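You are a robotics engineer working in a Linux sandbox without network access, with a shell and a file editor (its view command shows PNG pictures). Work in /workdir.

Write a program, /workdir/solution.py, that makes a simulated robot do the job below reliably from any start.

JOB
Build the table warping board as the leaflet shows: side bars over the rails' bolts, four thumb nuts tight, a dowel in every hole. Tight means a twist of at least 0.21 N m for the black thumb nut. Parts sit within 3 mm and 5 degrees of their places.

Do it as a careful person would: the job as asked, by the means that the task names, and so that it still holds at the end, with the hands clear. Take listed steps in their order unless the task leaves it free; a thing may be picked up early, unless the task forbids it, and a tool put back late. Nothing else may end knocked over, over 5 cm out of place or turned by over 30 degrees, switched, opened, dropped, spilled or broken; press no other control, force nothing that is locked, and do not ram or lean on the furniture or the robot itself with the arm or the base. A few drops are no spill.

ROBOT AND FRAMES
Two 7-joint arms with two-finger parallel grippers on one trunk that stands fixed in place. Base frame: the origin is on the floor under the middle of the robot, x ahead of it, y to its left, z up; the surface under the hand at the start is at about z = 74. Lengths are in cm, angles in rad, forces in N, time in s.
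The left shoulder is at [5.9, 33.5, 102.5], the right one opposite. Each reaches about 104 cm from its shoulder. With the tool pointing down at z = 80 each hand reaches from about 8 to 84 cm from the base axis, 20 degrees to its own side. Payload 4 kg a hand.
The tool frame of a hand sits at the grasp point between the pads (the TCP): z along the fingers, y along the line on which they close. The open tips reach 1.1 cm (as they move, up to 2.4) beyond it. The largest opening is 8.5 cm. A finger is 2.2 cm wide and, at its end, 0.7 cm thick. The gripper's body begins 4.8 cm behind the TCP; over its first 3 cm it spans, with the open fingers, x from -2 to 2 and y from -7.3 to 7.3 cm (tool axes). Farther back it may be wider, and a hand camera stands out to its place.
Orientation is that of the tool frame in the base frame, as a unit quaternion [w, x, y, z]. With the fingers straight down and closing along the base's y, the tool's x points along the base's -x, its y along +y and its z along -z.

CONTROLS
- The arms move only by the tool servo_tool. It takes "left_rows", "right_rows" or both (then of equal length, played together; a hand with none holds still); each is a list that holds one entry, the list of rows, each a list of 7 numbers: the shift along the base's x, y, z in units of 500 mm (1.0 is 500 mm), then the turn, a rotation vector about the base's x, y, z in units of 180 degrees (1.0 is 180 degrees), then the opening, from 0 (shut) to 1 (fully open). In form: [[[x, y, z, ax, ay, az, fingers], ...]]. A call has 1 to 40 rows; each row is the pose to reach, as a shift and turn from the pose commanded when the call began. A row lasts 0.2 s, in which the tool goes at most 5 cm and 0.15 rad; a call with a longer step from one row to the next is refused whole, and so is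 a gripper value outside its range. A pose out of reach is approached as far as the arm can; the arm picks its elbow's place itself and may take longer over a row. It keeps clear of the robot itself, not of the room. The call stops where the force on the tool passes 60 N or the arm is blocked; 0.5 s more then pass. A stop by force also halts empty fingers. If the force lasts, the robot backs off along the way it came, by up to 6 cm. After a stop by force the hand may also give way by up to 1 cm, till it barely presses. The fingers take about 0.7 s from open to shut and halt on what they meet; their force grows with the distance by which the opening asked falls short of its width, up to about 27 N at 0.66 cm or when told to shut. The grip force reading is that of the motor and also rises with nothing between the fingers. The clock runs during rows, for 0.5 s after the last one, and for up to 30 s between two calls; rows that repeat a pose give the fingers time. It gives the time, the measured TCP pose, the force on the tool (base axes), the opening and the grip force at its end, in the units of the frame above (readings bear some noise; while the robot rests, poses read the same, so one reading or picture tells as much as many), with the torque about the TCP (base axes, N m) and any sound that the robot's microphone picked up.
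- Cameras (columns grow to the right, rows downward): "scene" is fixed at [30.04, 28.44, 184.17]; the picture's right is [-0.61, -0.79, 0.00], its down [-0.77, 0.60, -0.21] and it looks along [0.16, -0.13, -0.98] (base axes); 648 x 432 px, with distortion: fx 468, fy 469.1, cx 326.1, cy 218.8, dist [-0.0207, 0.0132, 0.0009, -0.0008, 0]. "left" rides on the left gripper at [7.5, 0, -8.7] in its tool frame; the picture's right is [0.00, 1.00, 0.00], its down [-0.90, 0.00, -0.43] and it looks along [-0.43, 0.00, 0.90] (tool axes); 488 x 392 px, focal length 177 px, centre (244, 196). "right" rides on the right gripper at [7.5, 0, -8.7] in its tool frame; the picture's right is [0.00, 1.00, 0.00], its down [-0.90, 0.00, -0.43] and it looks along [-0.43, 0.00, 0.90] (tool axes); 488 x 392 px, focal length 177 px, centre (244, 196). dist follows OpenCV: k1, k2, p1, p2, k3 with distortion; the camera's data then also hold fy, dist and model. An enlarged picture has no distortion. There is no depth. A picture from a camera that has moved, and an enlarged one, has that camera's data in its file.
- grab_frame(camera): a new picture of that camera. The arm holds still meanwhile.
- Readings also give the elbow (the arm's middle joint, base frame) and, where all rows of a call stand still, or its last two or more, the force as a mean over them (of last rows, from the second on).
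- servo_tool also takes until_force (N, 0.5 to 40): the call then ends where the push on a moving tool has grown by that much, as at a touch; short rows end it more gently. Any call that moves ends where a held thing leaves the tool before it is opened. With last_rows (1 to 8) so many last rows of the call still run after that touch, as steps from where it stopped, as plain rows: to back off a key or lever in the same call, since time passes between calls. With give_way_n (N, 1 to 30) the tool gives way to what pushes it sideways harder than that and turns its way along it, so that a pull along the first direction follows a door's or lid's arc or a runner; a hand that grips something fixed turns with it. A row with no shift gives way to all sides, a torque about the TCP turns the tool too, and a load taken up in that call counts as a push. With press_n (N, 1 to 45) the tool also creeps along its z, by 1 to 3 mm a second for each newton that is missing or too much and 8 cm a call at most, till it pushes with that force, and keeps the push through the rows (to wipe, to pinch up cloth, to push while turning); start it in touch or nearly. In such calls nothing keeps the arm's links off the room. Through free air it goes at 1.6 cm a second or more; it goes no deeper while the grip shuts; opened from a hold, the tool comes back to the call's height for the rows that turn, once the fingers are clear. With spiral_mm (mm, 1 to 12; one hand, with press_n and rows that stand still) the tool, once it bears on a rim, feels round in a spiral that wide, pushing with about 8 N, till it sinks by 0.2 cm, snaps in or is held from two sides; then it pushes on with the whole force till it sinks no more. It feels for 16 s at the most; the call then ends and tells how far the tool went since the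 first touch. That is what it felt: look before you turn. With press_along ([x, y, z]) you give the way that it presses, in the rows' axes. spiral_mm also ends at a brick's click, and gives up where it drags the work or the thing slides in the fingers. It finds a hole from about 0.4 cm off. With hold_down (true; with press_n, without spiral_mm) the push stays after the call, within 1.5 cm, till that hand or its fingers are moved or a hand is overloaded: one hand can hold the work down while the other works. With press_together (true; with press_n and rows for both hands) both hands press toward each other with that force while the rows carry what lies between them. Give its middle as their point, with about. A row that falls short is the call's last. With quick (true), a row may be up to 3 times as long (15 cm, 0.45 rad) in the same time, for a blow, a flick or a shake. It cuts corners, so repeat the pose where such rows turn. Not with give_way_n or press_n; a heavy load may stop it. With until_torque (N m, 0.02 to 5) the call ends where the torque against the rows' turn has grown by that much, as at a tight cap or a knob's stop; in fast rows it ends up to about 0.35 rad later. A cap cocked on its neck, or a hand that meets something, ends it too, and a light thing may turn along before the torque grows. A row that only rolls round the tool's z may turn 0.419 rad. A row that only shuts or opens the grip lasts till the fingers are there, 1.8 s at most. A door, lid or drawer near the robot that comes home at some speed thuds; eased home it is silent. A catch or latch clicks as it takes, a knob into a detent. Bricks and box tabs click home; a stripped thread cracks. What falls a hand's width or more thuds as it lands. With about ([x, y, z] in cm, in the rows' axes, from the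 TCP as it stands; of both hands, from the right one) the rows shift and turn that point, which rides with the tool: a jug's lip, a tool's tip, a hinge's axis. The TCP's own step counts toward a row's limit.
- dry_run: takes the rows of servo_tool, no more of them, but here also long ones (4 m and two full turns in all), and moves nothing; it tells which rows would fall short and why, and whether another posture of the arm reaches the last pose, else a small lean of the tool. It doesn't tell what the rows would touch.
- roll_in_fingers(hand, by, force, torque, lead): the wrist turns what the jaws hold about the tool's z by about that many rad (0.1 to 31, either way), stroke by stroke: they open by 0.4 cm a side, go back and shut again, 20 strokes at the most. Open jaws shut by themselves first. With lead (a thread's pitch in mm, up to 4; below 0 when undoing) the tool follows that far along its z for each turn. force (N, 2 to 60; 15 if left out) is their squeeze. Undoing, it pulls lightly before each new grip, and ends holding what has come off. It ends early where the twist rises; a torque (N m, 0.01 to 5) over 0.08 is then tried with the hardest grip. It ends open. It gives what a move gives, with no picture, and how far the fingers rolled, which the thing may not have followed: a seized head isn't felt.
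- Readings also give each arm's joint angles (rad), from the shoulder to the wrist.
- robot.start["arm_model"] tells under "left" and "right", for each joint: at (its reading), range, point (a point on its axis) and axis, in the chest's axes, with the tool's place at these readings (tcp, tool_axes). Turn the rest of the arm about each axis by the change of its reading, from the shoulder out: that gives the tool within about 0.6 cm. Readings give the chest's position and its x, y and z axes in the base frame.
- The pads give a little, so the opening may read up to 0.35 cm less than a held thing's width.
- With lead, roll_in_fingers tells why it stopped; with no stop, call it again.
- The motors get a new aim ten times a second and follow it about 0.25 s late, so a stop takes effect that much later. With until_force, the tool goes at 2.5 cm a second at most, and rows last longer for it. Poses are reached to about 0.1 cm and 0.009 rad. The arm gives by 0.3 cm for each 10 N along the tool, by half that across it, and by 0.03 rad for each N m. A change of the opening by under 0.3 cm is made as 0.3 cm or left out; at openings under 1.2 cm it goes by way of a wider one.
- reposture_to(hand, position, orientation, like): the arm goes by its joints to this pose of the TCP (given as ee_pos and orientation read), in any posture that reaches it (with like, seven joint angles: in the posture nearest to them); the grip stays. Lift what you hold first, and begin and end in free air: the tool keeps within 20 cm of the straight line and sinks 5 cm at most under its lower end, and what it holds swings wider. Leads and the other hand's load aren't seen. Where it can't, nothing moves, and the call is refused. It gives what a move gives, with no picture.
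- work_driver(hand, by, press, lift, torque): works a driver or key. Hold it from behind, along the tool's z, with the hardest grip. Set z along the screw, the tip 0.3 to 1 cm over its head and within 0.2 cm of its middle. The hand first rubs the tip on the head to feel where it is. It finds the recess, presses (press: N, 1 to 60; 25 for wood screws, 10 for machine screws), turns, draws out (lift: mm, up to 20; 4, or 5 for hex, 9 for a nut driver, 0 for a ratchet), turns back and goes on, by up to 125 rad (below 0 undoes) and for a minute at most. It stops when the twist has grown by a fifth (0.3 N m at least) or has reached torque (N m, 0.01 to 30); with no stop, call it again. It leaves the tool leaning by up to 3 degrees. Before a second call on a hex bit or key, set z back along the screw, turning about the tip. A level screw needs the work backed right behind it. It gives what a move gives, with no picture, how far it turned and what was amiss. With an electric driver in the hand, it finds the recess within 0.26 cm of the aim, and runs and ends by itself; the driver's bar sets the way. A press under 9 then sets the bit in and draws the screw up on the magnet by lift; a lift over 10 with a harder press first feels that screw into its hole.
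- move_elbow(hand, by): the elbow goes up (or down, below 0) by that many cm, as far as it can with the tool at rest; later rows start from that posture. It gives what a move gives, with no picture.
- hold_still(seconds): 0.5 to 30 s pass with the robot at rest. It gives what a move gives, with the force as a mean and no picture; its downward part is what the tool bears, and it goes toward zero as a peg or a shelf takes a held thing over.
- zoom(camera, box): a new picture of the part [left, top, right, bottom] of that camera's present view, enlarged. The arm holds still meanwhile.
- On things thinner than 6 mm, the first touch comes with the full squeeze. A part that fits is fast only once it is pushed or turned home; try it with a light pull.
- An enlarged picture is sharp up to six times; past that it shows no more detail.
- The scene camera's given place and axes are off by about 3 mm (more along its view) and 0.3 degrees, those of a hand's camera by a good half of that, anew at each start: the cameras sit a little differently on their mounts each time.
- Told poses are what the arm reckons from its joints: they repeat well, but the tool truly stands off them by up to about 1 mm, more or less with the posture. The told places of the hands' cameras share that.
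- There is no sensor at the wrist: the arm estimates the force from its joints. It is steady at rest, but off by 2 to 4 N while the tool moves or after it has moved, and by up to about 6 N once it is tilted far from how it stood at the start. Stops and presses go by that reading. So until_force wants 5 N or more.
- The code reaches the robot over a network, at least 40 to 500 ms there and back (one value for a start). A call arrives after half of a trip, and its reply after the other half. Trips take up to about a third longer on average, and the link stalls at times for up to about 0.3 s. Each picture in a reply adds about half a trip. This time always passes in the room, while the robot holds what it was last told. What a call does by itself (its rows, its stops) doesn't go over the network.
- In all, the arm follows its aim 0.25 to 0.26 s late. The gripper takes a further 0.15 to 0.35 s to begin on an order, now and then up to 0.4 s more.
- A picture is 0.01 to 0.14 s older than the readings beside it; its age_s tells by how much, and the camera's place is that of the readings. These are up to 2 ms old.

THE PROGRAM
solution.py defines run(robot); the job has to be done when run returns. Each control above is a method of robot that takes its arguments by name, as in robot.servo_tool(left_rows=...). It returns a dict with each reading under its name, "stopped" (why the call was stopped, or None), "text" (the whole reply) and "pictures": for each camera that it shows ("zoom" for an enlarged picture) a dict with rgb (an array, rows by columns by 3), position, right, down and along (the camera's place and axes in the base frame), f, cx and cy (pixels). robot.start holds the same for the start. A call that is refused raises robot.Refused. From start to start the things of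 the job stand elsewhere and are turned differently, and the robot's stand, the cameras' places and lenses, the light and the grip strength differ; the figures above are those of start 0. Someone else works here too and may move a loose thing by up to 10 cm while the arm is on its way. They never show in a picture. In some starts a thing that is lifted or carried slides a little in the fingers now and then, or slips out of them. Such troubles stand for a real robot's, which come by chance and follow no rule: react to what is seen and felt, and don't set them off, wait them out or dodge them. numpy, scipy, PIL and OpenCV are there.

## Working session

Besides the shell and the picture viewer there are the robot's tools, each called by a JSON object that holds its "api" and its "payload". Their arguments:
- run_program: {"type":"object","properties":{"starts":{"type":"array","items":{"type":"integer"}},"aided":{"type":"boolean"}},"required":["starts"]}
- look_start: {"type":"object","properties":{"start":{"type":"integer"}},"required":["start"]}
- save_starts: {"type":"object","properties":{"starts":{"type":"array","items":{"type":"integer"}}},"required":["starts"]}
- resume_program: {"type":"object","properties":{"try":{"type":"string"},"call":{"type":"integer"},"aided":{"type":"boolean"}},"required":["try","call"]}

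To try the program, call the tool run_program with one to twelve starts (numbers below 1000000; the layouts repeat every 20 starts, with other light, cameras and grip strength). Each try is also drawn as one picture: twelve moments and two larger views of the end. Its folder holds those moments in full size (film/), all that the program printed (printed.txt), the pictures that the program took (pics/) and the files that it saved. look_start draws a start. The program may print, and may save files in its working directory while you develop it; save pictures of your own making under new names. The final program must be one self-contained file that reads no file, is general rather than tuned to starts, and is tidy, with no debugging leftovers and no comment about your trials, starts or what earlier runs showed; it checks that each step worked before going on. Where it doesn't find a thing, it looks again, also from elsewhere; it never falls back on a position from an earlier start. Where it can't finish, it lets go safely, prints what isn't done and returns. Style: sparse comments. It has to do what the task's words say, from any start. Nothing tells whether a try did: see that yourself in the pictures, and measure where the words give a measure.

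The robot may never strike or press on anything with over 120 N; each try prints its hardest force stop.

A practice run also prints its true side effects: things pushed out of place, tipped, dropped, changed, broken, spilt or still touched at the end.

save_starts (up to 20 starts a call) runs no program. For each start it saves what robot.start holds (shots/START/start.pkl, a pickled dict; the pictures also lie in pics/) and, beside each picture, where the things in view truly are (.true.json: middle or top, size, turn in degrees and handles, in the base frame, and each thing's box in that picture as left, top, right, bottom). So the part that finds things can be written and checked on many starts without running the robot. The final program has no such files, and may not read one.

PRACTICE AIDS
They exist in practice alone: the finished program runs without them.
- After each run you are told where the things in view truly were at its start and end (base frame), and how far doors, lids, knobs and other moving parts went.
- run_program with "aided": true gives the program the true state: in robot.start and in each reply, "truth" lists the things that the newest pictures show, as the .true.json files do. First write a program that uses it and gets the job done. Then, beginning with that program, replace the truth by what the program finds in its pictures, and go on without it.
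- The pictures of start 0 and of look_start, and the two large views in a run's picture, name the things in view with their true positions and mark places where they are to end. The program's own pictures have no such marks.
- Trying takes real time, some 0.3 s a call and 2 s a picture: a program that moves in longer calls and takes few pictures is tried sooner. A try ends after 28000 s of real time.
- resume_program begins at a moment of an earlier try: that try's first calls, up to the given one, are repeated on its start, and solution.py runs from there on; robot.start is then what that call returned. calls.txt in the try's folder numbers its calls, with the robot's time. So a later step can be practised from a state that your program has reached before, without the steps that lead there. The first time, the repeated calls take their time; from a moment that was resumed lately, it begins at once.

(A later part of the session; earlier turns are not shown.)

```bash
cd /workdir && cat src/a_core.py src/a_image.py
```

```text
"""Builds the table warping board: rails, side bars, thumb nuts, dowels. Lengths in cm, angles in rad."""
import itertools

import cv2
import numpy as np
from scipy import ndimage
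from scipy.optimize import least_squares
from scipy.spatial.transform import Rotation

PI = np.pi
UP = np.array([0.0, 0.0, 1.0])
FULL_OPENING = 8.5
WRIST_LENGTH = 31.0
PARKING = {"left": (32, 60, 108), "right": (34, -45, 108)}
EASY_POSTURE = [0.0, 0.2, 0.0, 1.6, 0.0, 1.3, 0.0]
CAMERA_PLACE = np.array([7.5, 0.0, -8.8])
CAMERA_AXES = Rotation.from_euler("y", -0.4445).as_matrix() @ np.array([[0, -1, 0], [1, 0, 0], [0, 0, 1.0]])


class Trouble(Exception):
    """A step did not work out as it should."""


def wrap(angle, period=2 * PI):
    return (angle + period / 2) % period - period / 2


def unit(angle):
    return np.array([np.cos(angle), np.sin(angle), 0.0])


def about_z(angle):
    return Rotation.from_euler("z", angle).as_matrix()


def at_height(point, z):
    return np.array([point[0], point[1], z], float)


def tool_axes(angles):
    """Axes of a tool that points down at angles (yaw, pitch, roll) = 0."""
    return Rotation.from_euler("ZYX", angles).as_matrix() @ np.diag([-1.0, 1.0, -1.0])


def tool_angles(axes, near_yaw):
    yaw, pitch, roll = Rotation.from_matrix(axes @ np.diag([-1.0, 1.0, -1.0])).as_euler("ZYX")
    return np.array([near_yaw + wrap(yaw - near_yaw), pitch, roll])


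def circle(count):
    return np.array([unit(angle) for angle in np.linspace(0, 2 * PI, count, endpoint=False)])


def plane_grid(centre, half, step):
    """Points of a level patch; rows run along x and columns along y."""
    half = np.broadcast_to(half, 2)
    x, y = np.meshgrid(*(np.arange(-h, h + 1e-6, step) for h in half), indexing="ij")
    return np.stack([x, y, 0 * x], -1) + centre


def apart(a, b):
    """Level distance."""
    return np.linalg.norm(np.asarray(a)[..., :2] - np.asarray(b)[..., :2], axis=-1)


def tip_depth(opening):
    """How far the fingertips reach beyond the TCP."""
    return np.interp(opening, [2.0, 3.4, 4.6, 6.0, 8.5], [2.41, 2.3, 2.16, 1.9, 1.07])


def facing(point, distance, angles, ahead=1.5):
    """The tool pose that has the point that far beyond the TCP and a little toward the camera."""
    return np.r_[point - tool_axes(angles) @ [ahead, 0, distance], angles]


class Pose:
    def __init__(self, pos, axes):
        self.pos, self.axes = np.array(pos, float), np.array(axes, float)

    @classmethod
    def flat(cls, pos, yaw):
        return cls(pos, about_z(yaw))

    def __call__(self, points):
        return self.pos + np.asarray(points, float) @ self.axes.T

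    def __mul__(self, other):
        return Pose(self(other.pos), self.axes @ other.axes)

    def inverse(self):
        return Pose(-self.pos @ self.axes, self.axes.T)

    def nudged(self, change):
        return self * Pose(change[:3], Rotation.from_rotvec(change[3:]).as_matrix())

    @property
    def yaw(self):
        return np.arctan2(self.axes[1, 0], self.axes[0, 0])

    @property
    def tilt(self):
        return np.arccos(min(abs(self.axes[2, 2]), 1.0))


class View:
    """A picture of a hand camera with the tool pose that it was taken from."""

    def __init__(self, picture, tcp, mount):
        self.rgb = np.asarray(picture["rgb"], np.float32)
        self.f = picture["f"]
        self.centre = np.array([picture["cx"], picture["cy"]])
        left, _, right = np.linalg.svd(np.stack([picture[k] for k in ("right", "down", "along")], 1))
        self.tool = left @ right @ CAMERA_AXES.T
        self.tcp = np.array(tcp, float)
        self.set_mount(mount)

    def set_mount(self, mount):
        self.origin = self.tcp + self.tool @ (CAMERA_PLACE + mount[:3])
        self.axes = self.tool @ Rotation.from_rotvec(mount[3:]).as_matrix() @ CAMERA_AXES

    def project(self, points):
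        local = (np.asarray(points, float) - self.origin) @ self.axes
        return self.centre + self.f * local[..., :2] / np.maximum(local[..., 2:], 1e-3)

    def rays(self, pixels):
        flat = (np.asarray(pixels, float) - self.centre) / self.f
        return np.concatenate([flat, np.ones_like(flat[..., :1])], -1) @ self.axes.T

    def on_plane(self, pixels, z):
        rays = self.rays(pixels)
        return self.origin + rays * ((z - self.origin[2]) / rays[..., 2])[..., None]

    def sample(self, points, image=None):
        """Colours where the points fall in the picture; NaN outside it."""
        pixels = (self.project(points) - 0.5).astype(np.float32)
        image = self.rgb if image is None else image
        return cv2.remap(image, pixels[..., 0], pixels[..., 1], cv2.INTER_LINEAR, borderValue=(np.nan,) * 4)

    def in_front(self, points):
        """Whether the points lie in the part of the picture that the gripper leaves free."""
        local = (points - self.origin) @ self.axes
        return local[..., 1] < 0.13 * local[..., 2]

    def patch(self, z, step, half=45):
        """A level grid over what the picture shows."""
        width, height = self.rgb.shape[1::-1]
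        return plane_grid(self.on_plane([width / 2, height / 3], z), min(half * 200 / self.f + 4, half), step)


class Arm:
    def __init__(self, robot, side):
        self.robot, self.side = robot, side
        model = robot.start["arm_model"][side]
        self.shoulder = np.array(robot.start["chest position"]) + np.array(model["point"][1])
        self.partner, self.calibrated = None, False
        self.roll_sign = -np.sign(np.dot(model["axis"][6], model["tool_axes"][2]))
        self.lens = robot.start["pictures"].get(side) or robot.grab_frame(camera=side)["pictures"][side]
        self.mount = np.zeros(6)
        self.read(robot.start)
        self.opening = min(self.width, FULL_OPENING)
        self.adopt()

    def read(self, reply):
        self.pos = np.array(reply[self.side + "_ee_pos"], float)
        w, x, y, z = reply[self.side + "_orientation"]
        self.axes = Rotation.from_quat([x, y, z, w]).as_matrix()
        self.force = np.array(reply[self.side + "_ft_force"], float)
        self.width = reply[self.side + "_gripper_width"]
        self.joints = np.array(reply[self.side + "_joint angles"], float)
        self.angles = tool_angles(self.axes, self.easy_yaw(self.pos) + self.roll_sign * self.joints[6])
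        self.reply = reply

    def adopt(self, share=1.0):
        """Draws the reckoned command toward the measured pose."""
        if share == 1.0:
            self.aim = np.r_[self.pos, self.angles]
        else:
            self.aim = self.aim + share * (np.r_[self.pos, self.angles] - self.aim)

    def easy_yaw(self, point):
        """The yaw at which the last joint is in the middle of its range."""
        return PI + np.arctan2(point[1] - self.shoulder[1], point[0] - self.shoulder[0])

    def yaw_near(self, point, yaw, period=2 * PI):
        easy = self.easy_yaw(point)
        return easy + wrap(yaw - easy, period)

    def reach_margin(self, point, angles=(0, 0, 0)):
        wrist = np.asarray(point, float) - WRIST_LENGTH * tool_axes(angles)[:, 2]
        span = np.linalg.norm(wrist - self.shoulder, axis=-1)
        return np.minimum(span - 24.5, 72.0 - span)

    def pose_for(self, goal, held, near_yaw=None):
        """The pose that brings a held thing to its goal."""
        hand = goal * held.inverse()
        return np.r_[hand.pos, tool_angles(hand.axes, self.aim[3] if near_yaw is None else near_yaw)]

    def pose(self, pos=None, yaw=None, pitch=None, roll=None):
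        pose = self.aim.copy()
        if pos is not None:
            pose[:3] = pos
        if yaw is not None:
            pose[3:] = yaw, 0.0, 0.0
        if pitch is not None:
            pose[4] = pitch
        if roll is not None:
            pose[5] = roll
        return pose

    def play(self, poses, **options):
        """One servo call through the poses, one a row."""
        start = tool_axes(self.aim[3:])
        rows = [[*((pose[:3] - self.aim[:3]) / 50),
                 *(Rotation.from_matrix(tool_axes(pose[3:]) @ start.T).as_rotvec() / PI),
                 self.opening / FULL_OPENING] for pose in poses]
        reply = self.robot.servo_tool(**{self.side + "_rows": [np.array(rows).tolist()]}, **options)
        self.read(reply)
        self.aim = np.array(poses[-1], float)
        miss = np.r_[self.pos, self.angles] - self.aim
        arrived = not reply["stopped"] and np.linalg.norm(miss[:3]) < 0.6 and np.abs(miss[3:]).max() < 0.06
        self.adopt(0.15 if arrived and "press_n" not in options else 1.0)
        return arrived

    def follow(self, waypoints, speed=18.0, opening=None, rest=0, **options):
        """Straight legs through the waypoints; tells whether the last one was reached."""
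        if opening is not None:
            self.opening = float(np.clip(opening, 0, FULL_OPENING))
        poses, last = [], self.aim
        for target in waypoints:
            step = target - last
            count = max(np.linalg.norm(step[:3]) / (0.2 * speed), np.abs(step[3:]).sum() / 0.14, 1)
            count = int(np.ceil(count - 1e-6))
            poses += [last + step * (k + 1) / count for k in range(count)]
            last = target
        poses += [last] * rest
        while poses:
            count = 1
            while (count < min(40, len(poses)) and np.abs(poses[count][:3] - self.aim[:3]).max() < 48
                   and np.abs(poses[count][3:] - self.aim[3:]).sum() < 3.0):
                count += 1
            if not self.play(poses[:count], **options):
                return False
            poses = poses[count:]
        return True

    def move(self, pos=None, yaw=None, pitch=None, roll=None, **options):
        return self.follow([self.pose(pos, yaw, pitch, roll)], **options)

    def settle(self, target, points=((0, 0, 0),), tolerance=0.04, **options):
        """Comes at a pose afresh until friction leaves these points of the tool's frame close to their places."""
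        self.go(target, **options)
        wanted = Pose(target[:3], tool_axes(target[3:]))(points)
        for count in range(8):
            if apart(self.hand(points), wanted).max() < tolerance * (1 + count / 6):
                break
            aim = self.aim + 0.3 * (target - np.r_[self.pos, self.angles])
            self.play([aim + [0.2, 0.2, 0.4, 0.03, 0, 0]] * 2 + [aim])
        log("settled", count, apart(self.hand(points), wanted).max().round(3))

    def route(self, target, height):
        """Up to the height, across and down."""
        start, end = self.aim.copy(), target.copy()
        start[2], end[2] = max(start[2], height), max(end[2], height)
        return [b for a, b in zip((self.aim, start, end), (start, end, target)) if np.abs(b - a).max() > 1e-6] or [target]

    def unwind(self):
        """The shoulder joints can wind up against each other; this takes them back, high over the table."""
        if self.holds or np.abs(self.joints[[0, 2]]).max() < 2.2:
            return
        place = np.array([40, self.shoulder[1], 112])
        self.follow(self.route(self.pose(place, PI), place[2]))
        self.read(self.robot.reposture_to(hand=self.side, position=place.tolist(), orientation=[0, 0, 1, 0],
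                                          like=EASY_POSTURE))
        self.adopt()
        log("unwound", self.joints)

    def park(self):
        place = PARKING[self.side]
        if np.linalg.norm(self.pos - place) > 6:
            self.unwind()
            self.follow(self.route(self.pose(place, PI), 100))
        if np.linalg.norm(self.pos - place) > 10:
            raise Trouble(f"the {self.side} arm cannot get out of the way")

    def travel(self, target, height, **options):
        """Only one arm works at a time."""
        self.partner.park()
        if height:
            self.unwind()
        return self.follow(self.route(target, height), **options)

    def grip(self, opening):
        self.move(opening=opening)

    @property
    def hand(self):
        return Pose(self.pos, self.axes)

    @property
    def holds(self):
        return self.width > self.opening + 0.5

    def go(self, target, height=0.0, **options):
        if not self.travel(target, height, **options):
            raise Trouble(f"the {self.side} hand did not get where it should ({self.reply['stopped'] or 'out of reach'})")

    def lower(self, place, speed=1.5, force=6):
        """Goes down to a place or height unless a touch stops it twice in one spot; gives the height that is left."""
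        place = at_height(self.aim, place) if np.isscalar(place) else place
        for _ in range(4):
            before = self.pos[2]
            if self.move(place, speed=speed, until_force=force) or before - self.pos[2] < 0.12:
                break
        return self.pos[2] - place[2]

    def rise(self, by, **options):
        return self.move(self.aim[:3] + by * UP, **{"speed": 8, **options})

    def check_hold(self, width, name):
        if abs(self.width - width) > 0.4 or "left the tool" in (self.reply.get("stopped") or ""):
            raise Trouble(f"the {name} is not in the fingers")

    def viewpoint(self, point, distance, yaw=None, ahead=1.5):
        """The most upright pose within reach that has the point in plain view, that far beyond the TCP."""
        yaw = self.easy_yaw(point) if yaw is None else yaw
        poses = [facing(point, distance, (yaw, pitch, 0), ahead) for pitch in (0, 0.15, -0.15, 0.3, -0.3, 0.45, 0.6)]
        return max(poses, key=lambda pose: min(self.reach_margin(pose[:3], pose[3:]), 0.5))

    def look(self, points=None, margin=0.0):
        """A picture, enlarged around the points where they are given."""
        if points is None:
            return View(self.robot.grab_frame(camera=self.side)["pictures"][self.side], self.pos, self.mount)
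        points = (np.reshape(points, (-1, 1, 3)) + margin * circle(8)).reshape(-1, 3)
        local = (self.hand.inverse()(points) - CAMERA_PLACE) @ CAMERA_AXES
        pixels = [self.lens["cx"], self.lens["cy"]] + self.lens["f"] * local[:, :2] / np.maximum(local[:, 2:], 1.0)
        half = np.array(self.lens["rgb"].shape[1::-1]) / 2
        low, high = np.clip(pixels.min(0), 0, 2 * half), np.clip(pixels.max(0), 0, 2 * half)
        size = half * np.clip(np.max((high - low) / (2 * half)), 1 / 6, 0.99)
        middle = np.clip((low + high) / 2, size, 2 * half - size)
        reply = self.robot.zoom(camera=self.side, box=np.r_[middle - size, middle + size].tolist())
        return View(reply["pictures"]["zoom"], self.pos, self.mount)


def blurred(image, sigma):
    return cv2.GaussianBlur(image, (0, 0), sigma)


def brightness(rgb):
    return np.log(rgb.mean(-1) + 6)


def redness(rgb):
    return np.log((rgb[..., 0] + 4) / (rgb[..., 1] + 4))


def greenness(rgb):
    """High on the table, near zero on grey things, whatever the colour cast."""
    return np.log((rgb[..., 1] + 4) ** 2 / ((rgb[..., 0] + 4) * (rgb[..., 2] + 4)))


def wood_light(rgb):
    """Highest on the upper faces of the rails and bars."""
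    return rgb[..., 0] - 0.6 * rgb[..., 1]


def paleness(rgb):
    """Higher on the dowels than on their rack, also in glaring light."""
    return np.log(0.3 * rgb[..., 1] + 0.7 * rgb[..., 2] + 6)


def tint(rgb):
    """Colour as brightness and two hues, scaled so that 1 is a clear difference."""
    return np.stack([brightness(rgb) / 0.25, redness(rgb) / 0.14, greenness(rgb) / 0.22], -1)


def pick_pixels(image, pixels):
    pixels = (pixels - 0.5).astype(np.float32)
    return cv2.remap(image, pixels[..., 0], pixels[..., 1], cv2.INTER_LINEAR, borderMode=cv2.BORDER_REPLICATE)


def outline(view, skin, pitch):
    """Points on the outline of a convex body and their outward directions in the picture."""
    pixels = view.project(skin)
    hull = cv2.convexHull(pixels.astype(np.float32), returnPoints=False).ravel()
    points, normals = [], []
    for a, b in zip(hull, np.roll(hull, -1)):
        count = int(np.linalg.norm(skin[b] - skin[a]) / pitch) + 1
        points += [skin[a] + (k + 0.5) / count * (skin[b] - skin[a]) for k in range(count)]
        side = pixels[b] - pixels[a]
        normals += [np.array([side[1], -side[0]]) / (np.linalg.norm(side) + 1e-9)] * count
    return np.array(points), np.array(normals)


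def ring_mean(image, inner, outer):
    size = int(np.ceil(outer))
    distance = np.hypot(*np.mgrid[-size:size + 1, -size:size + 1])
    kernel = ((distance >= inner) & (distance <= outer)).astype(np.float32)
    return cv2.filter2D(image.astype(np.float32), -1, kernel / kernel.sum())


def shifted_round(image, radius, count):
    """For each cell, the values on a circle around it."""
    return np.stack([np.roll(image, np.round(radius * way[:2]).astype(int), (0, 1)) for way in circle(count)])


def peaks(image, threshold, spacing):
    cells = np.argwhere((image == ndimage.maximum_filter(image, spacing)) & (image > threshold))
    return tuple(cells[np.argsort(-image[tuple(cells.T)])].T)


def summit(values, offsets):
    """Where each row of values peaks, and whether that is a true peak."""
    best = 1 + values[:, 1:-1].argmax(1)
    before, top, after = (values[np.arange(len(best)), best + k] for k in (-1, 0, 1))
    shift = np.clip(0.5 * (before - after) / np.minimum(before - 2 * top + after, -1e-6), -0.5, 0.5)
    return offsets[best] + shift * (offsets[1] - offsets[0]), top >= np.maximum(before, after)


def slopes(profiles, offsets, blur):
    sigma = max(blur / (offsets[1] - offsets[0]), 1)
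    return ndimage.gaussian_filter1d(np.nan_to_num(profiles), sigma, 1, order=1, mode="nearest")


def steepest(profiles, offsets, blur):
    """Where each profile rises most steeply, and whether that can be trusted."""
    found, good = summit(slopes(profiles, offsets, blur), offsets)
    return found, good & np.isfinite(profiles).all(1)


def soften(errors):
    """Keeps stray edge points from pulling a fit."""
    return np.sign(errors) * np.sqrt(np.log1p(errors ** 2))


def fit_circle(view, image, centre, radius, search):
    """The level circle near the centre where the image rises going outward, and the share of it that shows."""
    pixel = np.linalg.norm(view.origin - centre) / view.f
    around = circle(40)
    spots = plane_grid(centre, search, 0.06).reshape(-1, 1, 3)
    inner, outer = (view.sample(spots + (radius + gap) * around, image) for gap in (-0.1, 0.1))
    rise = np.nan_to_num(outer - inner)
    centre = spots[np.argmax(np.clip(rise, None, np.percentile(rise, 97)).mean(1)), 0]
    for reach in (0.16, 0.1):
        offsets = np.linspace(-1, 1, 31) * (reach + pixel)
        profiles = view.sample(centre + around[:, None] * (radius + offsets)[:, None], image)
        found, good = steepest(profiles, offsets, 1.2 * pixel)
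        good &= profiles[:, -6:].mean(1) - profiles[:, :6].mean(1) > 0.08
        ways = np.c_[around[:, :2], np.ones(40)][good]
        fit = least_squares(lambda v: np.r_[soften((ways @ v - found[good]) / 0.03), v / [1, 1, 0.02]], np.zeros(3))
        centre = centre + [*fit.x[:2], 0]
    return centre, np.sum(np.abs(ways @ fit.x - found[good]) < 0.03 + 0.5 * pixel) / 40


def colour_steps(colours, pixels, normals, offsets):
    """How sharply the colour changes along the normals."""
    profiles = pick_pixels(colours, pixels[:, None] + offsets[:, None] * normals[:, None])
    return np.linalg.norm(slopes(profiles, offsets, 1.3), axis=-1) / (offsets[1] - offsets[0])


def fit_body(views, edges, pose, freedom, reaches):
    """Refines a pose by the colour steps along edges(view, pose); freedom is the expected size of its errors.

    Also gives the least share of the edges that a view bears out."""
    start, change = pose, np.zeros(6)
    colours = [tint(blurred(view.rgb, 0.8)) for view in views]
    for reach in reaches:
        seen = []
        for view, image in zip(views, colours):
            points, normals = edges(view, pose)
            pixels = view.project(points)
            scale = view.f / np.linalg.norm(view.origin - points.mean(0))
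            offsets = np.linspace(-1, 1, 41) * (reach * scale + 1.5)
            steps = colour_steps(image, pixels, normals, offsets)
            found, good = summit(steps, offsets)
            good &= steps.max(1) > 0.08
            seen.append((view, pose.inverse()(points), normals, pixels + found[:, None] * normals, scale, good))

        def errors(values):
            trial = start.nudged(values)
            return [np.sum((view.project(trial(points)) - pixels) * normals, 1)[good] / scale
                    for view, points, normals, pixels, scale, good in seen]

        change = least_squares(lambda v: np.r_[soften(np.concatenate(errors(v)) / (0.3 * reach)), v / freedom],
                               change, x_scale=[1, 1, 1, 0.1, 0.1, 0.1], max_nfev=25).x
        pose = start.nudged(change)
    return pose, min(np.sum(np.abs(error) < 0.06) / len(entry[1]) for entry, error in zip(seen, errors(change)))
```

```bash
cd /workdir && cat src/b_beams.py src/c_calib.py src/d_nuts.py src/e_dowels.py
```

```text
THICK, LAP, BOLT_TOP, HOLE_RADIUS = 2.4, 1.2, 3.4, 0.62


class Shape:
    """Edges of a wooden part as points with outward normals; the origin is the middle of its underside."""

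    def __init__(self, name, length, holes):
        self.name, self.length = name, length
        self.holes = np.array([[x, y, THICK] for x, y in holes])
        self.points, self.normals, self.drops = np.zeros((0, 3)), np.zeros((0, 3)), np.zeros(0)
        self.groups = np.zeros(0, int)
        for k, hole in enumerate(self.holes):
            self.add_circle(hole, HOLE_RADIUS, k)

    @property
    def corners(self):
        return np.array([[x * self.length / 2, y, THICK] for x in (-1, 1) for y in (-2, 2)])

    @property
    def uppermost(self):
        """The edge points that stay in view once the frame is put together."""
        return (self.points[:, 2] == THICK) & (self.groups != -3)

    def spine(self, pitch=1.0):
        return np.array([[x, 0, THICK] for x in np.arange(2 - self.length / 2, self.length / 2 - 1.9, pitch)])

    def add(self, points, normals, drop, group):
        self.points = np.vstack([self.points, points])
        self.normals = np.vstack([self.normals, np.broadcast_to(normals, points.shape)])
        self.drops = np.r_[self.drops, np.full(len(points), drop)]
        self.groups = np.r_[self.groups, np.full(len(points), group)]

    def add_circle(self, centre, radius, group):
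        around = circle(int(40 * radius))
        self.add(centre + radius * around, -around, 0.0, group)

    def add_line(self, start, end, normal, pitch=0.6, group=-1):
        count = int(np.linalg.norm(np.subtract(end, start)) / pitch) + 1
        self.add(np.linspace(start, end, count), normal, start[2], group)


def rail_shape(name, holes):
    shape = Shape(name, 36.0, [(x, 0) for x in holes])
    for side in (-1, 1):
        shape.add_line([-13.5, 2 * side, THICK], [13.5, 2 * side, THICK], [0, side, 0])
        shape.add_line([18 * side, -1.6, LAP], [18 * side, 1.6, LAP], [side, 0, 0], 0.25, -2)
        for end in (-1, 1):
            shape.add_line([15 * end, 2 * side, LAP], [17.7 * end, 2 * side, LAP], [0, side, 0], 0.4)
    return shape


def bar_shape():
    shape = Shape("side bar", 28.0, [(x, 0) for x in (-6.6, -2.2, 2.2, 6.6)])
    for side in (-1, 1):
        shape.add_line([-13.6, 2 * side, THICK], [13.6, 2 * side, THICK], [0, side, 0])
        shape.add_line([14 * side, -1.6, THICK], [14 * side, 1.6, THICK], [side, 0, 0], 0.25, -2)
        shape.add_circle(np.array([12 * side, 0, THICK]), 0.37, -3)
    return shape


HEAD, FOOT, BAR = rail_shape("head rail", (-10, -5, 0)), rail_shape("foot rail", (8,)), bar_shape()


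def find_holes(view, z):
    """Dark round spots in wood."""
    step = 0.15
    grid = view.patch(z, step)
    rgb = np.nan_to_num(view.sample(grid))
    light = wood_light(rgb)
    around = ring_mean(light, 0.9 / step, 1.4 / step)
    response = 1 - (ring_mean(light, 0, 0.45 / step) + 2) / (around + 2)
    wood = ring_mean(redness(blurred(rgb, 1.0)) > 0.22, 0.9 / step, 1.4 / step)
    return grid[peaks(response * (wood > 0.9), 0.2, 13)][:40]


def edge_contrast(view, shape, poses, gap):
    """For each pose and edge point, how clearly wood ends there (up to 1); NaN out of view."""
    light = wood_light(view.rgb)
    light = np.dstack([light, redness(blurred(view.rgb, 1.0))])
    sides = [view.sample(np.stack([pose(shape.points + s * gap * shape.normals) for pose in poses]), light)
             for s in (-1, 1)]
    step = (sides[0][..., 0] - sides[1][..., 0]) / (np.abs(sides[0][..., 0]) + 5)
    return np.clip(step / 0.3, -0.3, 1) * (sides[0][..., 1] > 0.2)


def match(view, shape, poses, gap):
    """Agreement of the outline, the ends and the holes with the picture, for each pose."""
    contrast = np.nan_to_num(edge_contrast(view, shape, poses, gap), nan=0.3)
    parts = [shape.groups == -1, shape.groups == -2, shape.groups >= 0]
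    return sum(weight * contrast[:, part].mean(1) for weight, part in zip((0.45, 0.15, 0.4), parts))


def shows(view, shape, pose):
    """Whether the part of a beam that should be in the picture is there."""
    contrast = edge_contrast(view, shape, [pose], 0.25)[0][view.in_front(pose(shape.points))]
    log("shows", np.nanmean(contrast).round(2))
    return np.nanmean(contrast) > 0.5


def best_of(view, shape, poses, gap):
    scores = np.concatenate([match(view, shape, poses[k:k + 4000], gap) for k in range(0, len(poses), 4000)])
    return poses[int(np.argmax(scores))]


def best_near(view, shape, pose, reach=0.6, step=0.15):
    """The best match on a grid of small shifts and turns."""
    shifts = np.arange(-reach, reach + 1e-6, step)
    poses = [pose * Pose.flat([x, y, 0], a / 14) for x, y, a in itertools.product(shifts, repeat=3)]
    return best_of(view, shape, poses, 1.2 * step)


def edge_pixels(view, shape, pose, reach, use=None):
    """Finds the edges within reach of where the pose puts them: indices and pixels."""
    eye = pose.inverse()(view.origin) - shape.points
    face = shape.drops * np.sum(eye * shape.normals, 1) / eye[:, 2]
    offsets = np.linspace(-1, 1, 41) * (reach + 0.06)
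    lines = pose(shape.points[:, None] + offsets[:, None] * shape.normals[:, None])
    rgb = view.sample(lines)
    light = wood_light(rgb)
    pixel = np.linalg.norm(eye, axis=1).mean() / view.f
    found, good = steepest(-light, offsets, pixel)
    good &= redness(rgb[:, :5].mean(1)) > 0.2
    good &= (light[:, :8].mean(1) - light[:, -8:].mean(1) > 0.1 * light[:, :8].mean(1))
    good &= (face < -0.02) | (face > reach + 0.1) | (shape.drops == 0)
    if use is not None:
        good &= use
    index = np.flatnonzero(good)
    return index, view.project(pose(shape.points[index] + found[index, None] * shape.normals[index]))


def edge_errors(view, shape, pose, index, pixels):
    eye, rays = pose.inverse()(view.origin), view.rays(pixels) @ pose.axes
    points = shape.points[index]
    hits = eye + rays * ((points[:, 2] - eye[2]) / rays[:, 2])[:, None]
    return np.sum((hits - points) * shape.normals[index], 1)


LEVEL = np.array([1.0, 1.0, 0.1, 0.0003, 0.0003, 0.1])


def fit_edges(views, shape, pose, freedom=LEVEL, use=None, reaches=(0.25, 0.12, 0.08)):
    """Refines a pose; freedom gives the expected size of each of its errors. Also returns the edge points that fit."""
    start, change = pose, np.zeros(6)
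    inliers = np.zeros(len(shape.points), bool)
    for reach in reaches:
        seen = []
        for view in views:
            pixel = np.linalg.norm(view.origin - pose.pos) / view.f
            seen.append((view, max(0.4 * pixel, 0.015), *edge_pixels(view, shape, pose, max(reach, 1.5 * pixel), use)))

        def errors(values):
            trial = start.nudged(values)
            return [edge_errors(v, shape, trial, index, pixels) / noise for v, noise, index, pixels in seen]

        def costs(values):
            return np.r_[soften(np.concatenate(errors(values)) / max(reach / 0.1, 1)), values / freedom]

        change = least_squares(costs, change, x_scale=[1, 1, 1, 0.1, 0.1, 0.1], max_nfev=25).x
        pose = start.nudged(change)
        inliers[:] = False
        for (_, _, index, _), error in zip(seen, errors(change)):
            inliers[index[np.abs(error) < 2.5]] = True
    return pose, inliers


def find_beams(view, shape, base_z):
    """Poses of the parts of this shape in a picture with their scores, best first."""
    anchors = shape.holes[:max(1, len(shape.holes) // 2 + 1)] * [1, 1, 0]
    guesses = [Pose.flat(at_height(hole, base_z), yaw) * Pose.flat(-anchor, 0)
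               for hole in find_holes(view, base_z + THICK) for anchor in anchors
               for yaw in np.arange(0, 2 * PI, 0.035)]
    if not guesses:
        return []
    scores = np.concatenate([match(view, shape, guesses[k:k + 4000], 0.35) for k in range(0, len(guesses), 4000)])
    found = []
    for k in np.argsort(-scores)[:300]:
        if scores[k] > 0.4 and len(found) < 5 and all(np.linalg.norm(guesses[k].pos - p.pos) > 2 for p in found):
            found.append(guesses[k])
    results = []
    for pose in found:
        pose = best_near(view, shape, pose, 0.3)
        pose, _ = fit_edges([view], shape, pose, LEVEL * [1, 1, 5, 1, 1, 1], reaches=(0.3, 0.2))
        results.append((match(view, shape, [pose], 0.25)[0], pose))
    return sorted(results, key=lambda result: -result[0])


def borne_out(shape, inliers, filled=False):
    holes = np.mean([inliers[shape.groups == k].mean() > 0.5 for k in range(len(shape.holes))])
    return inliers[(shape.groups == -1) & shape.uppermost].mean() > 0.55 and (filled or holes > 0.6)


def fit_beam(view, shape, guess):
    """The exact pose of a beam near a guess, or None if the picture doesn't bear it out."""
    guess = best_near(view, shape, Pose.flat(guess.pos, guess.yaw))
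    pose, inliers = fit_edges([view], shape, guess, np.array([1, 1, 0.5, 0.001, 0.05, 0.1]))
    return pose if borne_out(shape, inliers) else None


def fit_held_beam(view, shape, pose):
    """The pose of a beam in the fingers, where it may have slid or swung."""
    pivot = Pose.flat([0, 0, THICK - 0.8], 0)
    for steps in ([0], np.arange(-5, 6)):
        trials = [(pose * pivot).nudged([0.2 * x, 0, -0.15 * z, 0, 0.025 * swing, 0]) * pivot.inverse()
                  for x, z, swing in itertools.product(steps, repeat=3)]
        found, inliers = fit_edges([view], shape, best_of(view, shape, trials, 0.15),
                                   np.array([0.3, 0.1, 0.3, 0.004, 0.04, 0.01]), reaches=(0.2, 0.1, 0.06))
        local = (found(shape.points) - view.tcp) @ view.tool
        shown = (local[:, 0] > 1.3) & (local[:, 0] < 9.8)
        log("held", inliers[shown].mean(), (pose.inverse() * found).pos, found.tilt)
        if inliers[shown].mean() > 0.8:
            return found
    if inliers[shown].mean() < 0.5:
        raise Trouble(f"the {shape.name} cannot be made out in the fingers")
    return found


def calibrate(arm, bar, height):
    """Finds how the camera sits on the hand by looking at a side bar from several sides."""
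    middle = bar([0, 0, THICK])
    easy = arm.easy_yaw(middle)
    views, marks = [], []
    for distance, turn, pitch, roll in ((24, 0, 0, 0), (16, 0, -0.35, 0), (16, 0, 0.35, 0), (14, 1.5, 0, 0),
                                        (17, 0.7, 0, 0.3), (17, -0.7, 0, -0.3), (14, -1.5, 0, 0)):
        target = facing(middle, distance, (easy + turn, pitch, roll))
        if arm.reach_margin(target[:3], target[3:]) < 0 or not arm.travel(target, height):
            continue
        view = arm.look(bar(BAR.holes), 4.0)
        pose, inliers = fit_edges([view], BAR, best_near(view, BAR, bar), np.array([1, 1, 0.5, 0.02, 0.02, 0.1]))
        marks += [(view, hole, view.project(pose(hole)))
                  for k, hole in enumerate(BAR.holes) if inliers[BAR.groups == k].mean() > 0.6]
        views.append(view)
    if len({id(view) for view, _, _ in marks}) < max(4, len(views) - 1):
        raise Trouble("the camera could not be checked against a side bar")

    def errors(values):
        pose = bar.nudged(np.r_[values[6:9], 0, 0, values[9]])
        for view in views:
            view.set_mount(values[:6])
        misses = [view.on_plane(pixel, pose(hole)[2]) - pose(hole) for view, hole, pixel in marks]
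        return np.r_[np.array(misses)[:, :2].ravel() / 0.05, values[:3] / 0.18, values[3:6] / 0.004]

    fit = least_squares(errors, np.zeros(10), loss="soft_l1")
    log("calib", len(marks), fit.x, fit.fun[:-6].std() * 0.05)
    if np.percentile(np.abs(fit.fun), 90) > 3:
        raise Trouble("the side bar moved while the camera was checked")
    arm.mount, arm.calibrated = fit.x[:6], True


NUT_RADIUS, NUT_HEIGHT, NUT_SIDE, NUT_BORE = 1.365, 1.4, 1.1, 0.34
NUT_SKIN = np.vstack([NUT_RADIUS * circle(48) - depth * UP for depth in (0, NUT_SIDE)])


def bare_table(view, points, blur):
    """Whether the picture has the table's colour at the points."""
    green, red = (feature(blurred(view.rgb, 1.5)[::3, ::3]) for feature in (greenness, redness))
    table = (green > 0.22) & (red < 0.03)
    green, red = (np.median(green[table]), np.median(red[table])) if table.mean() > 0.02 else (0.4, -0.18)
    rgb = view.sample(points, blurred(view.rgb, blur))
    return (greenness(rgb) > 0.55 * green) & (redness(rgb) < min(red + 0.17, 0.06))


def spot_nuts(view, z):
    """Grey discs that differ from their ground on all sides, likeliest first."""
    step = 0.2
    grid = view.patch(z, step)
    rgb = view.sample(grid, blurred(view.rgb, max(view.f / 400, 0.5)))
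    seen = np.isfinite(rgb[..., 0]) & view.in_front(grid)
    colours = tint(np.nan_to_num(rgb)).astype(np.float32)
    disc = ring_mean(colours, 0.5 / step, 1.1 / step)
    uneven = np.sqrt(np.maximum(ring_mean(colours ** 2, 0.5 / step, 1.1 / step) - disc ** 2, 0).sum(-1))
    outside = shifted_round(blurred(colours, 0.8), 2.0 / step, 16) - disc
    change = np.hypot(outside[..., 1], outside[..., 2]) + np.clip(outside[..., 0], -1, 1) / 2
    change = np.minimum(change, 2.5) * shifted_round(seen, 2.0 / step, 16)
    grey = (np.abs(disc[..., 2]) < 0.9) & (np.abs(disc[..., 1] - 0.2) < 1.6) & (disc[..., 0] < np.log(170) / 0.25)
    score = (np.sort(change, 0)[2:9].mean(0) - 0.7 * uneven) * grey * (ring_mean(seen, 0, 1.3 / step) > 0.99)
    cells = peaks(blurred(score, 1.0), 0.5, 13)
    return grid[cells], score[cells]


def nut_edges(view, pose):
    """The outline of a nut and the rim and bore of its visible face, but for what the fingers hide."""
    face = 0.0 if pose.inverse()(view.origin)[2] > -NUT_SIDE / 2 else NUT_SIDE
    rim, normals = outline(view, pose(NUT_RADIUS * circle(48) - face * UP), 0.2)
    whole, bore = outline(view, pose(NUT_SKIN), 0.2), outline(view, pose(NUT_BORE * circle(20) - face * UP), 0.2)
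    inner = np.linalg.norm(rim[:, None] - whole[0], axis=-1).min(1) > 0.2
    points, normals = np.vstack([whole[0], rim[inner], bore[0]]), np.vstack([whole[1], normals[inner], bore[1]])
    local = (points - view.tcp) @ view.tool
    shown = (np.abs(local[:, 1]) < 1.1) | (local[:, 2] > 3.2)
    return points[shown], normals[shown]


def fit_nut(views, pose, shift, tilt):
    """Refines the pose of a nut's top face, given how far off it may be; also gives the share of it that shows."""
    freedom = np.r_[np.broadcast_to(shift, 3), np.broadcast_to(tilt, 2), 0.001]
    return fit_body(views, nut_edges, pose, freedom, (0.4, 0.2, 0.1))


def fit_loose_nut(views, middle):
    """The best fit for a nut that may lean or stand on its edge."""
    def fit(tilt, way):
        pose = Pose(middle, Rotation.from_rotvec(tilt * way).as_matrix()) * Pose.flat(NUT_SIDE / 2 * UP, 0)
        return fit_nut(views, pose, 0.5, 0.2)

    best = fit(0, UP)
    for tilt in (0.4, 0.8, 1.2, PI / 2):
        if best[1] < 0.85:
            best = max([best] + [fit(tilt, way) for way in circle(6)], key=lambda result: result[1])
    return best


def fit_bolt(view, point):
    """Where a bolt near this point comes out of its bar, and how clearly it shows (up to 1)."""
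    skin = np.vstack([radius * circle(24) + height * UP for radius, height in ((0.3, 0), (0.3, 0.7), (0.215, 1.0))])
    points, normals = outline(view, point + skin, 0.08)
    red = redness(blurred(view.rgb, view.f / 600))
    gap = 0.05 * view.f / np.linalg.norm(view.origin - point) * normals
    for half, step in ((0.7, 0.07), (0.09, 0.015)):
        shifts = plane_grid(np.zeros(3), half, step).reshape(-1, 1, 3)
        pixels = view.project(points + shifts)
        rise = np.tanh((pick_pixels(red, pixels + gap) - pick_pixels(red, pixels - gap)) / 0.2).mean(1)
        point, points = (at + shifts[rise.argmax(), 0] for at in (point, points))
    return point, rise.max()


DOWEL_LENGTH, DOWEL_RADIUS, HOLE_DEPTH, RACK_FOOT = 11.0, 0.6, 1.8, 0.8
DOWEL_SKIN = np.vstack([radius * circle(36) + height * UP
                        for radius, height in ((0.46, 0), (0.6, 0.3), (0.6, 10.7), (0.46, 11))])


def spot_dowels(views, centre, half):
    """Tops of standing dowels at the height of the centre: pale spots on which the views agree."""
    step = 0.12
    grid = plane_grid(centre, half, step)
    scores = []
    for view in views:
        rgb = view.sample(grid)
        seen = ring_mean(np.isfinite(rgb[..., 0]) & view.in_front(grid), 0, 1.1 / step) > 0.99
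        rgb = np.nan_to_num(rgb)
        light, disc = blurred(paleness(rgb), 1.0), ring_mean(rgb, 0, 0.4 / step)
        birch = (redness(disc) > -0.1) & (redness(disc) < 0.33) & (disc[..., 0] > 1.02 * disc[..., 2])
        rise = paleness(disc) - np.sort(shifted_round(light, 0.95 / step, 16), 0)[8:11].mean(0)
        scores.append(np.where(seen, rise * birch, np.inf))
    score = np.where(np.isfinite(scores).sum(0) >= 2, np.min(scores, 0), 0)
    cells = peaks(blurred(score, 1.5), 0.07, 29)
    return grid[cells], score[cells]


def dowel_edges(view, pose):
    return outline(view, pose(DOWEL_SKIN), 0.4)


def outline_match(view, pose):
    """How clearly the picture has edges along a dowel's sides, lower end and upper end (each up to 1)."""
    points, normals = dowel_edges(view, pose)
    steps = colour_steps(tint(blurred(view.rgb, 0.8)), view.project(points), normals, np.arange(-5.0, 5.5))
    edges = np.minimum(steps[:, 3:-3].max(1) / 0.3, 1)
    heights = pose.inverse()(points)[:, 2]
    lower, upper = heights < 0.31, heights > DOWEL_LENGTH - 0.31
    return np.array([edges[part].mean() if part.any() else 0.0 for part in (~lower & ~upper, lower, upper)])


def fit_dowel(views, pose, shift, tilt, reaches=(0.25, 0.12, 0.07)):
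    """Refines a dowel's pose (origin at its lower end), given how far off its upper end and its lean may be."""
    upper = Pose.flat((DOWEL_LENGTH - 1.5) * UP, 0)
    freedom = np.r_[np.broadcast_to(shift, 3), np.broadcast_to(tilt, 2), 0.001]
    found, _ = fit_body(views, lambda view, at: dowel_edges(view, at * upper.inverse()), pose * upper, freedom, reaches)
    return found * upper.inverse()
```

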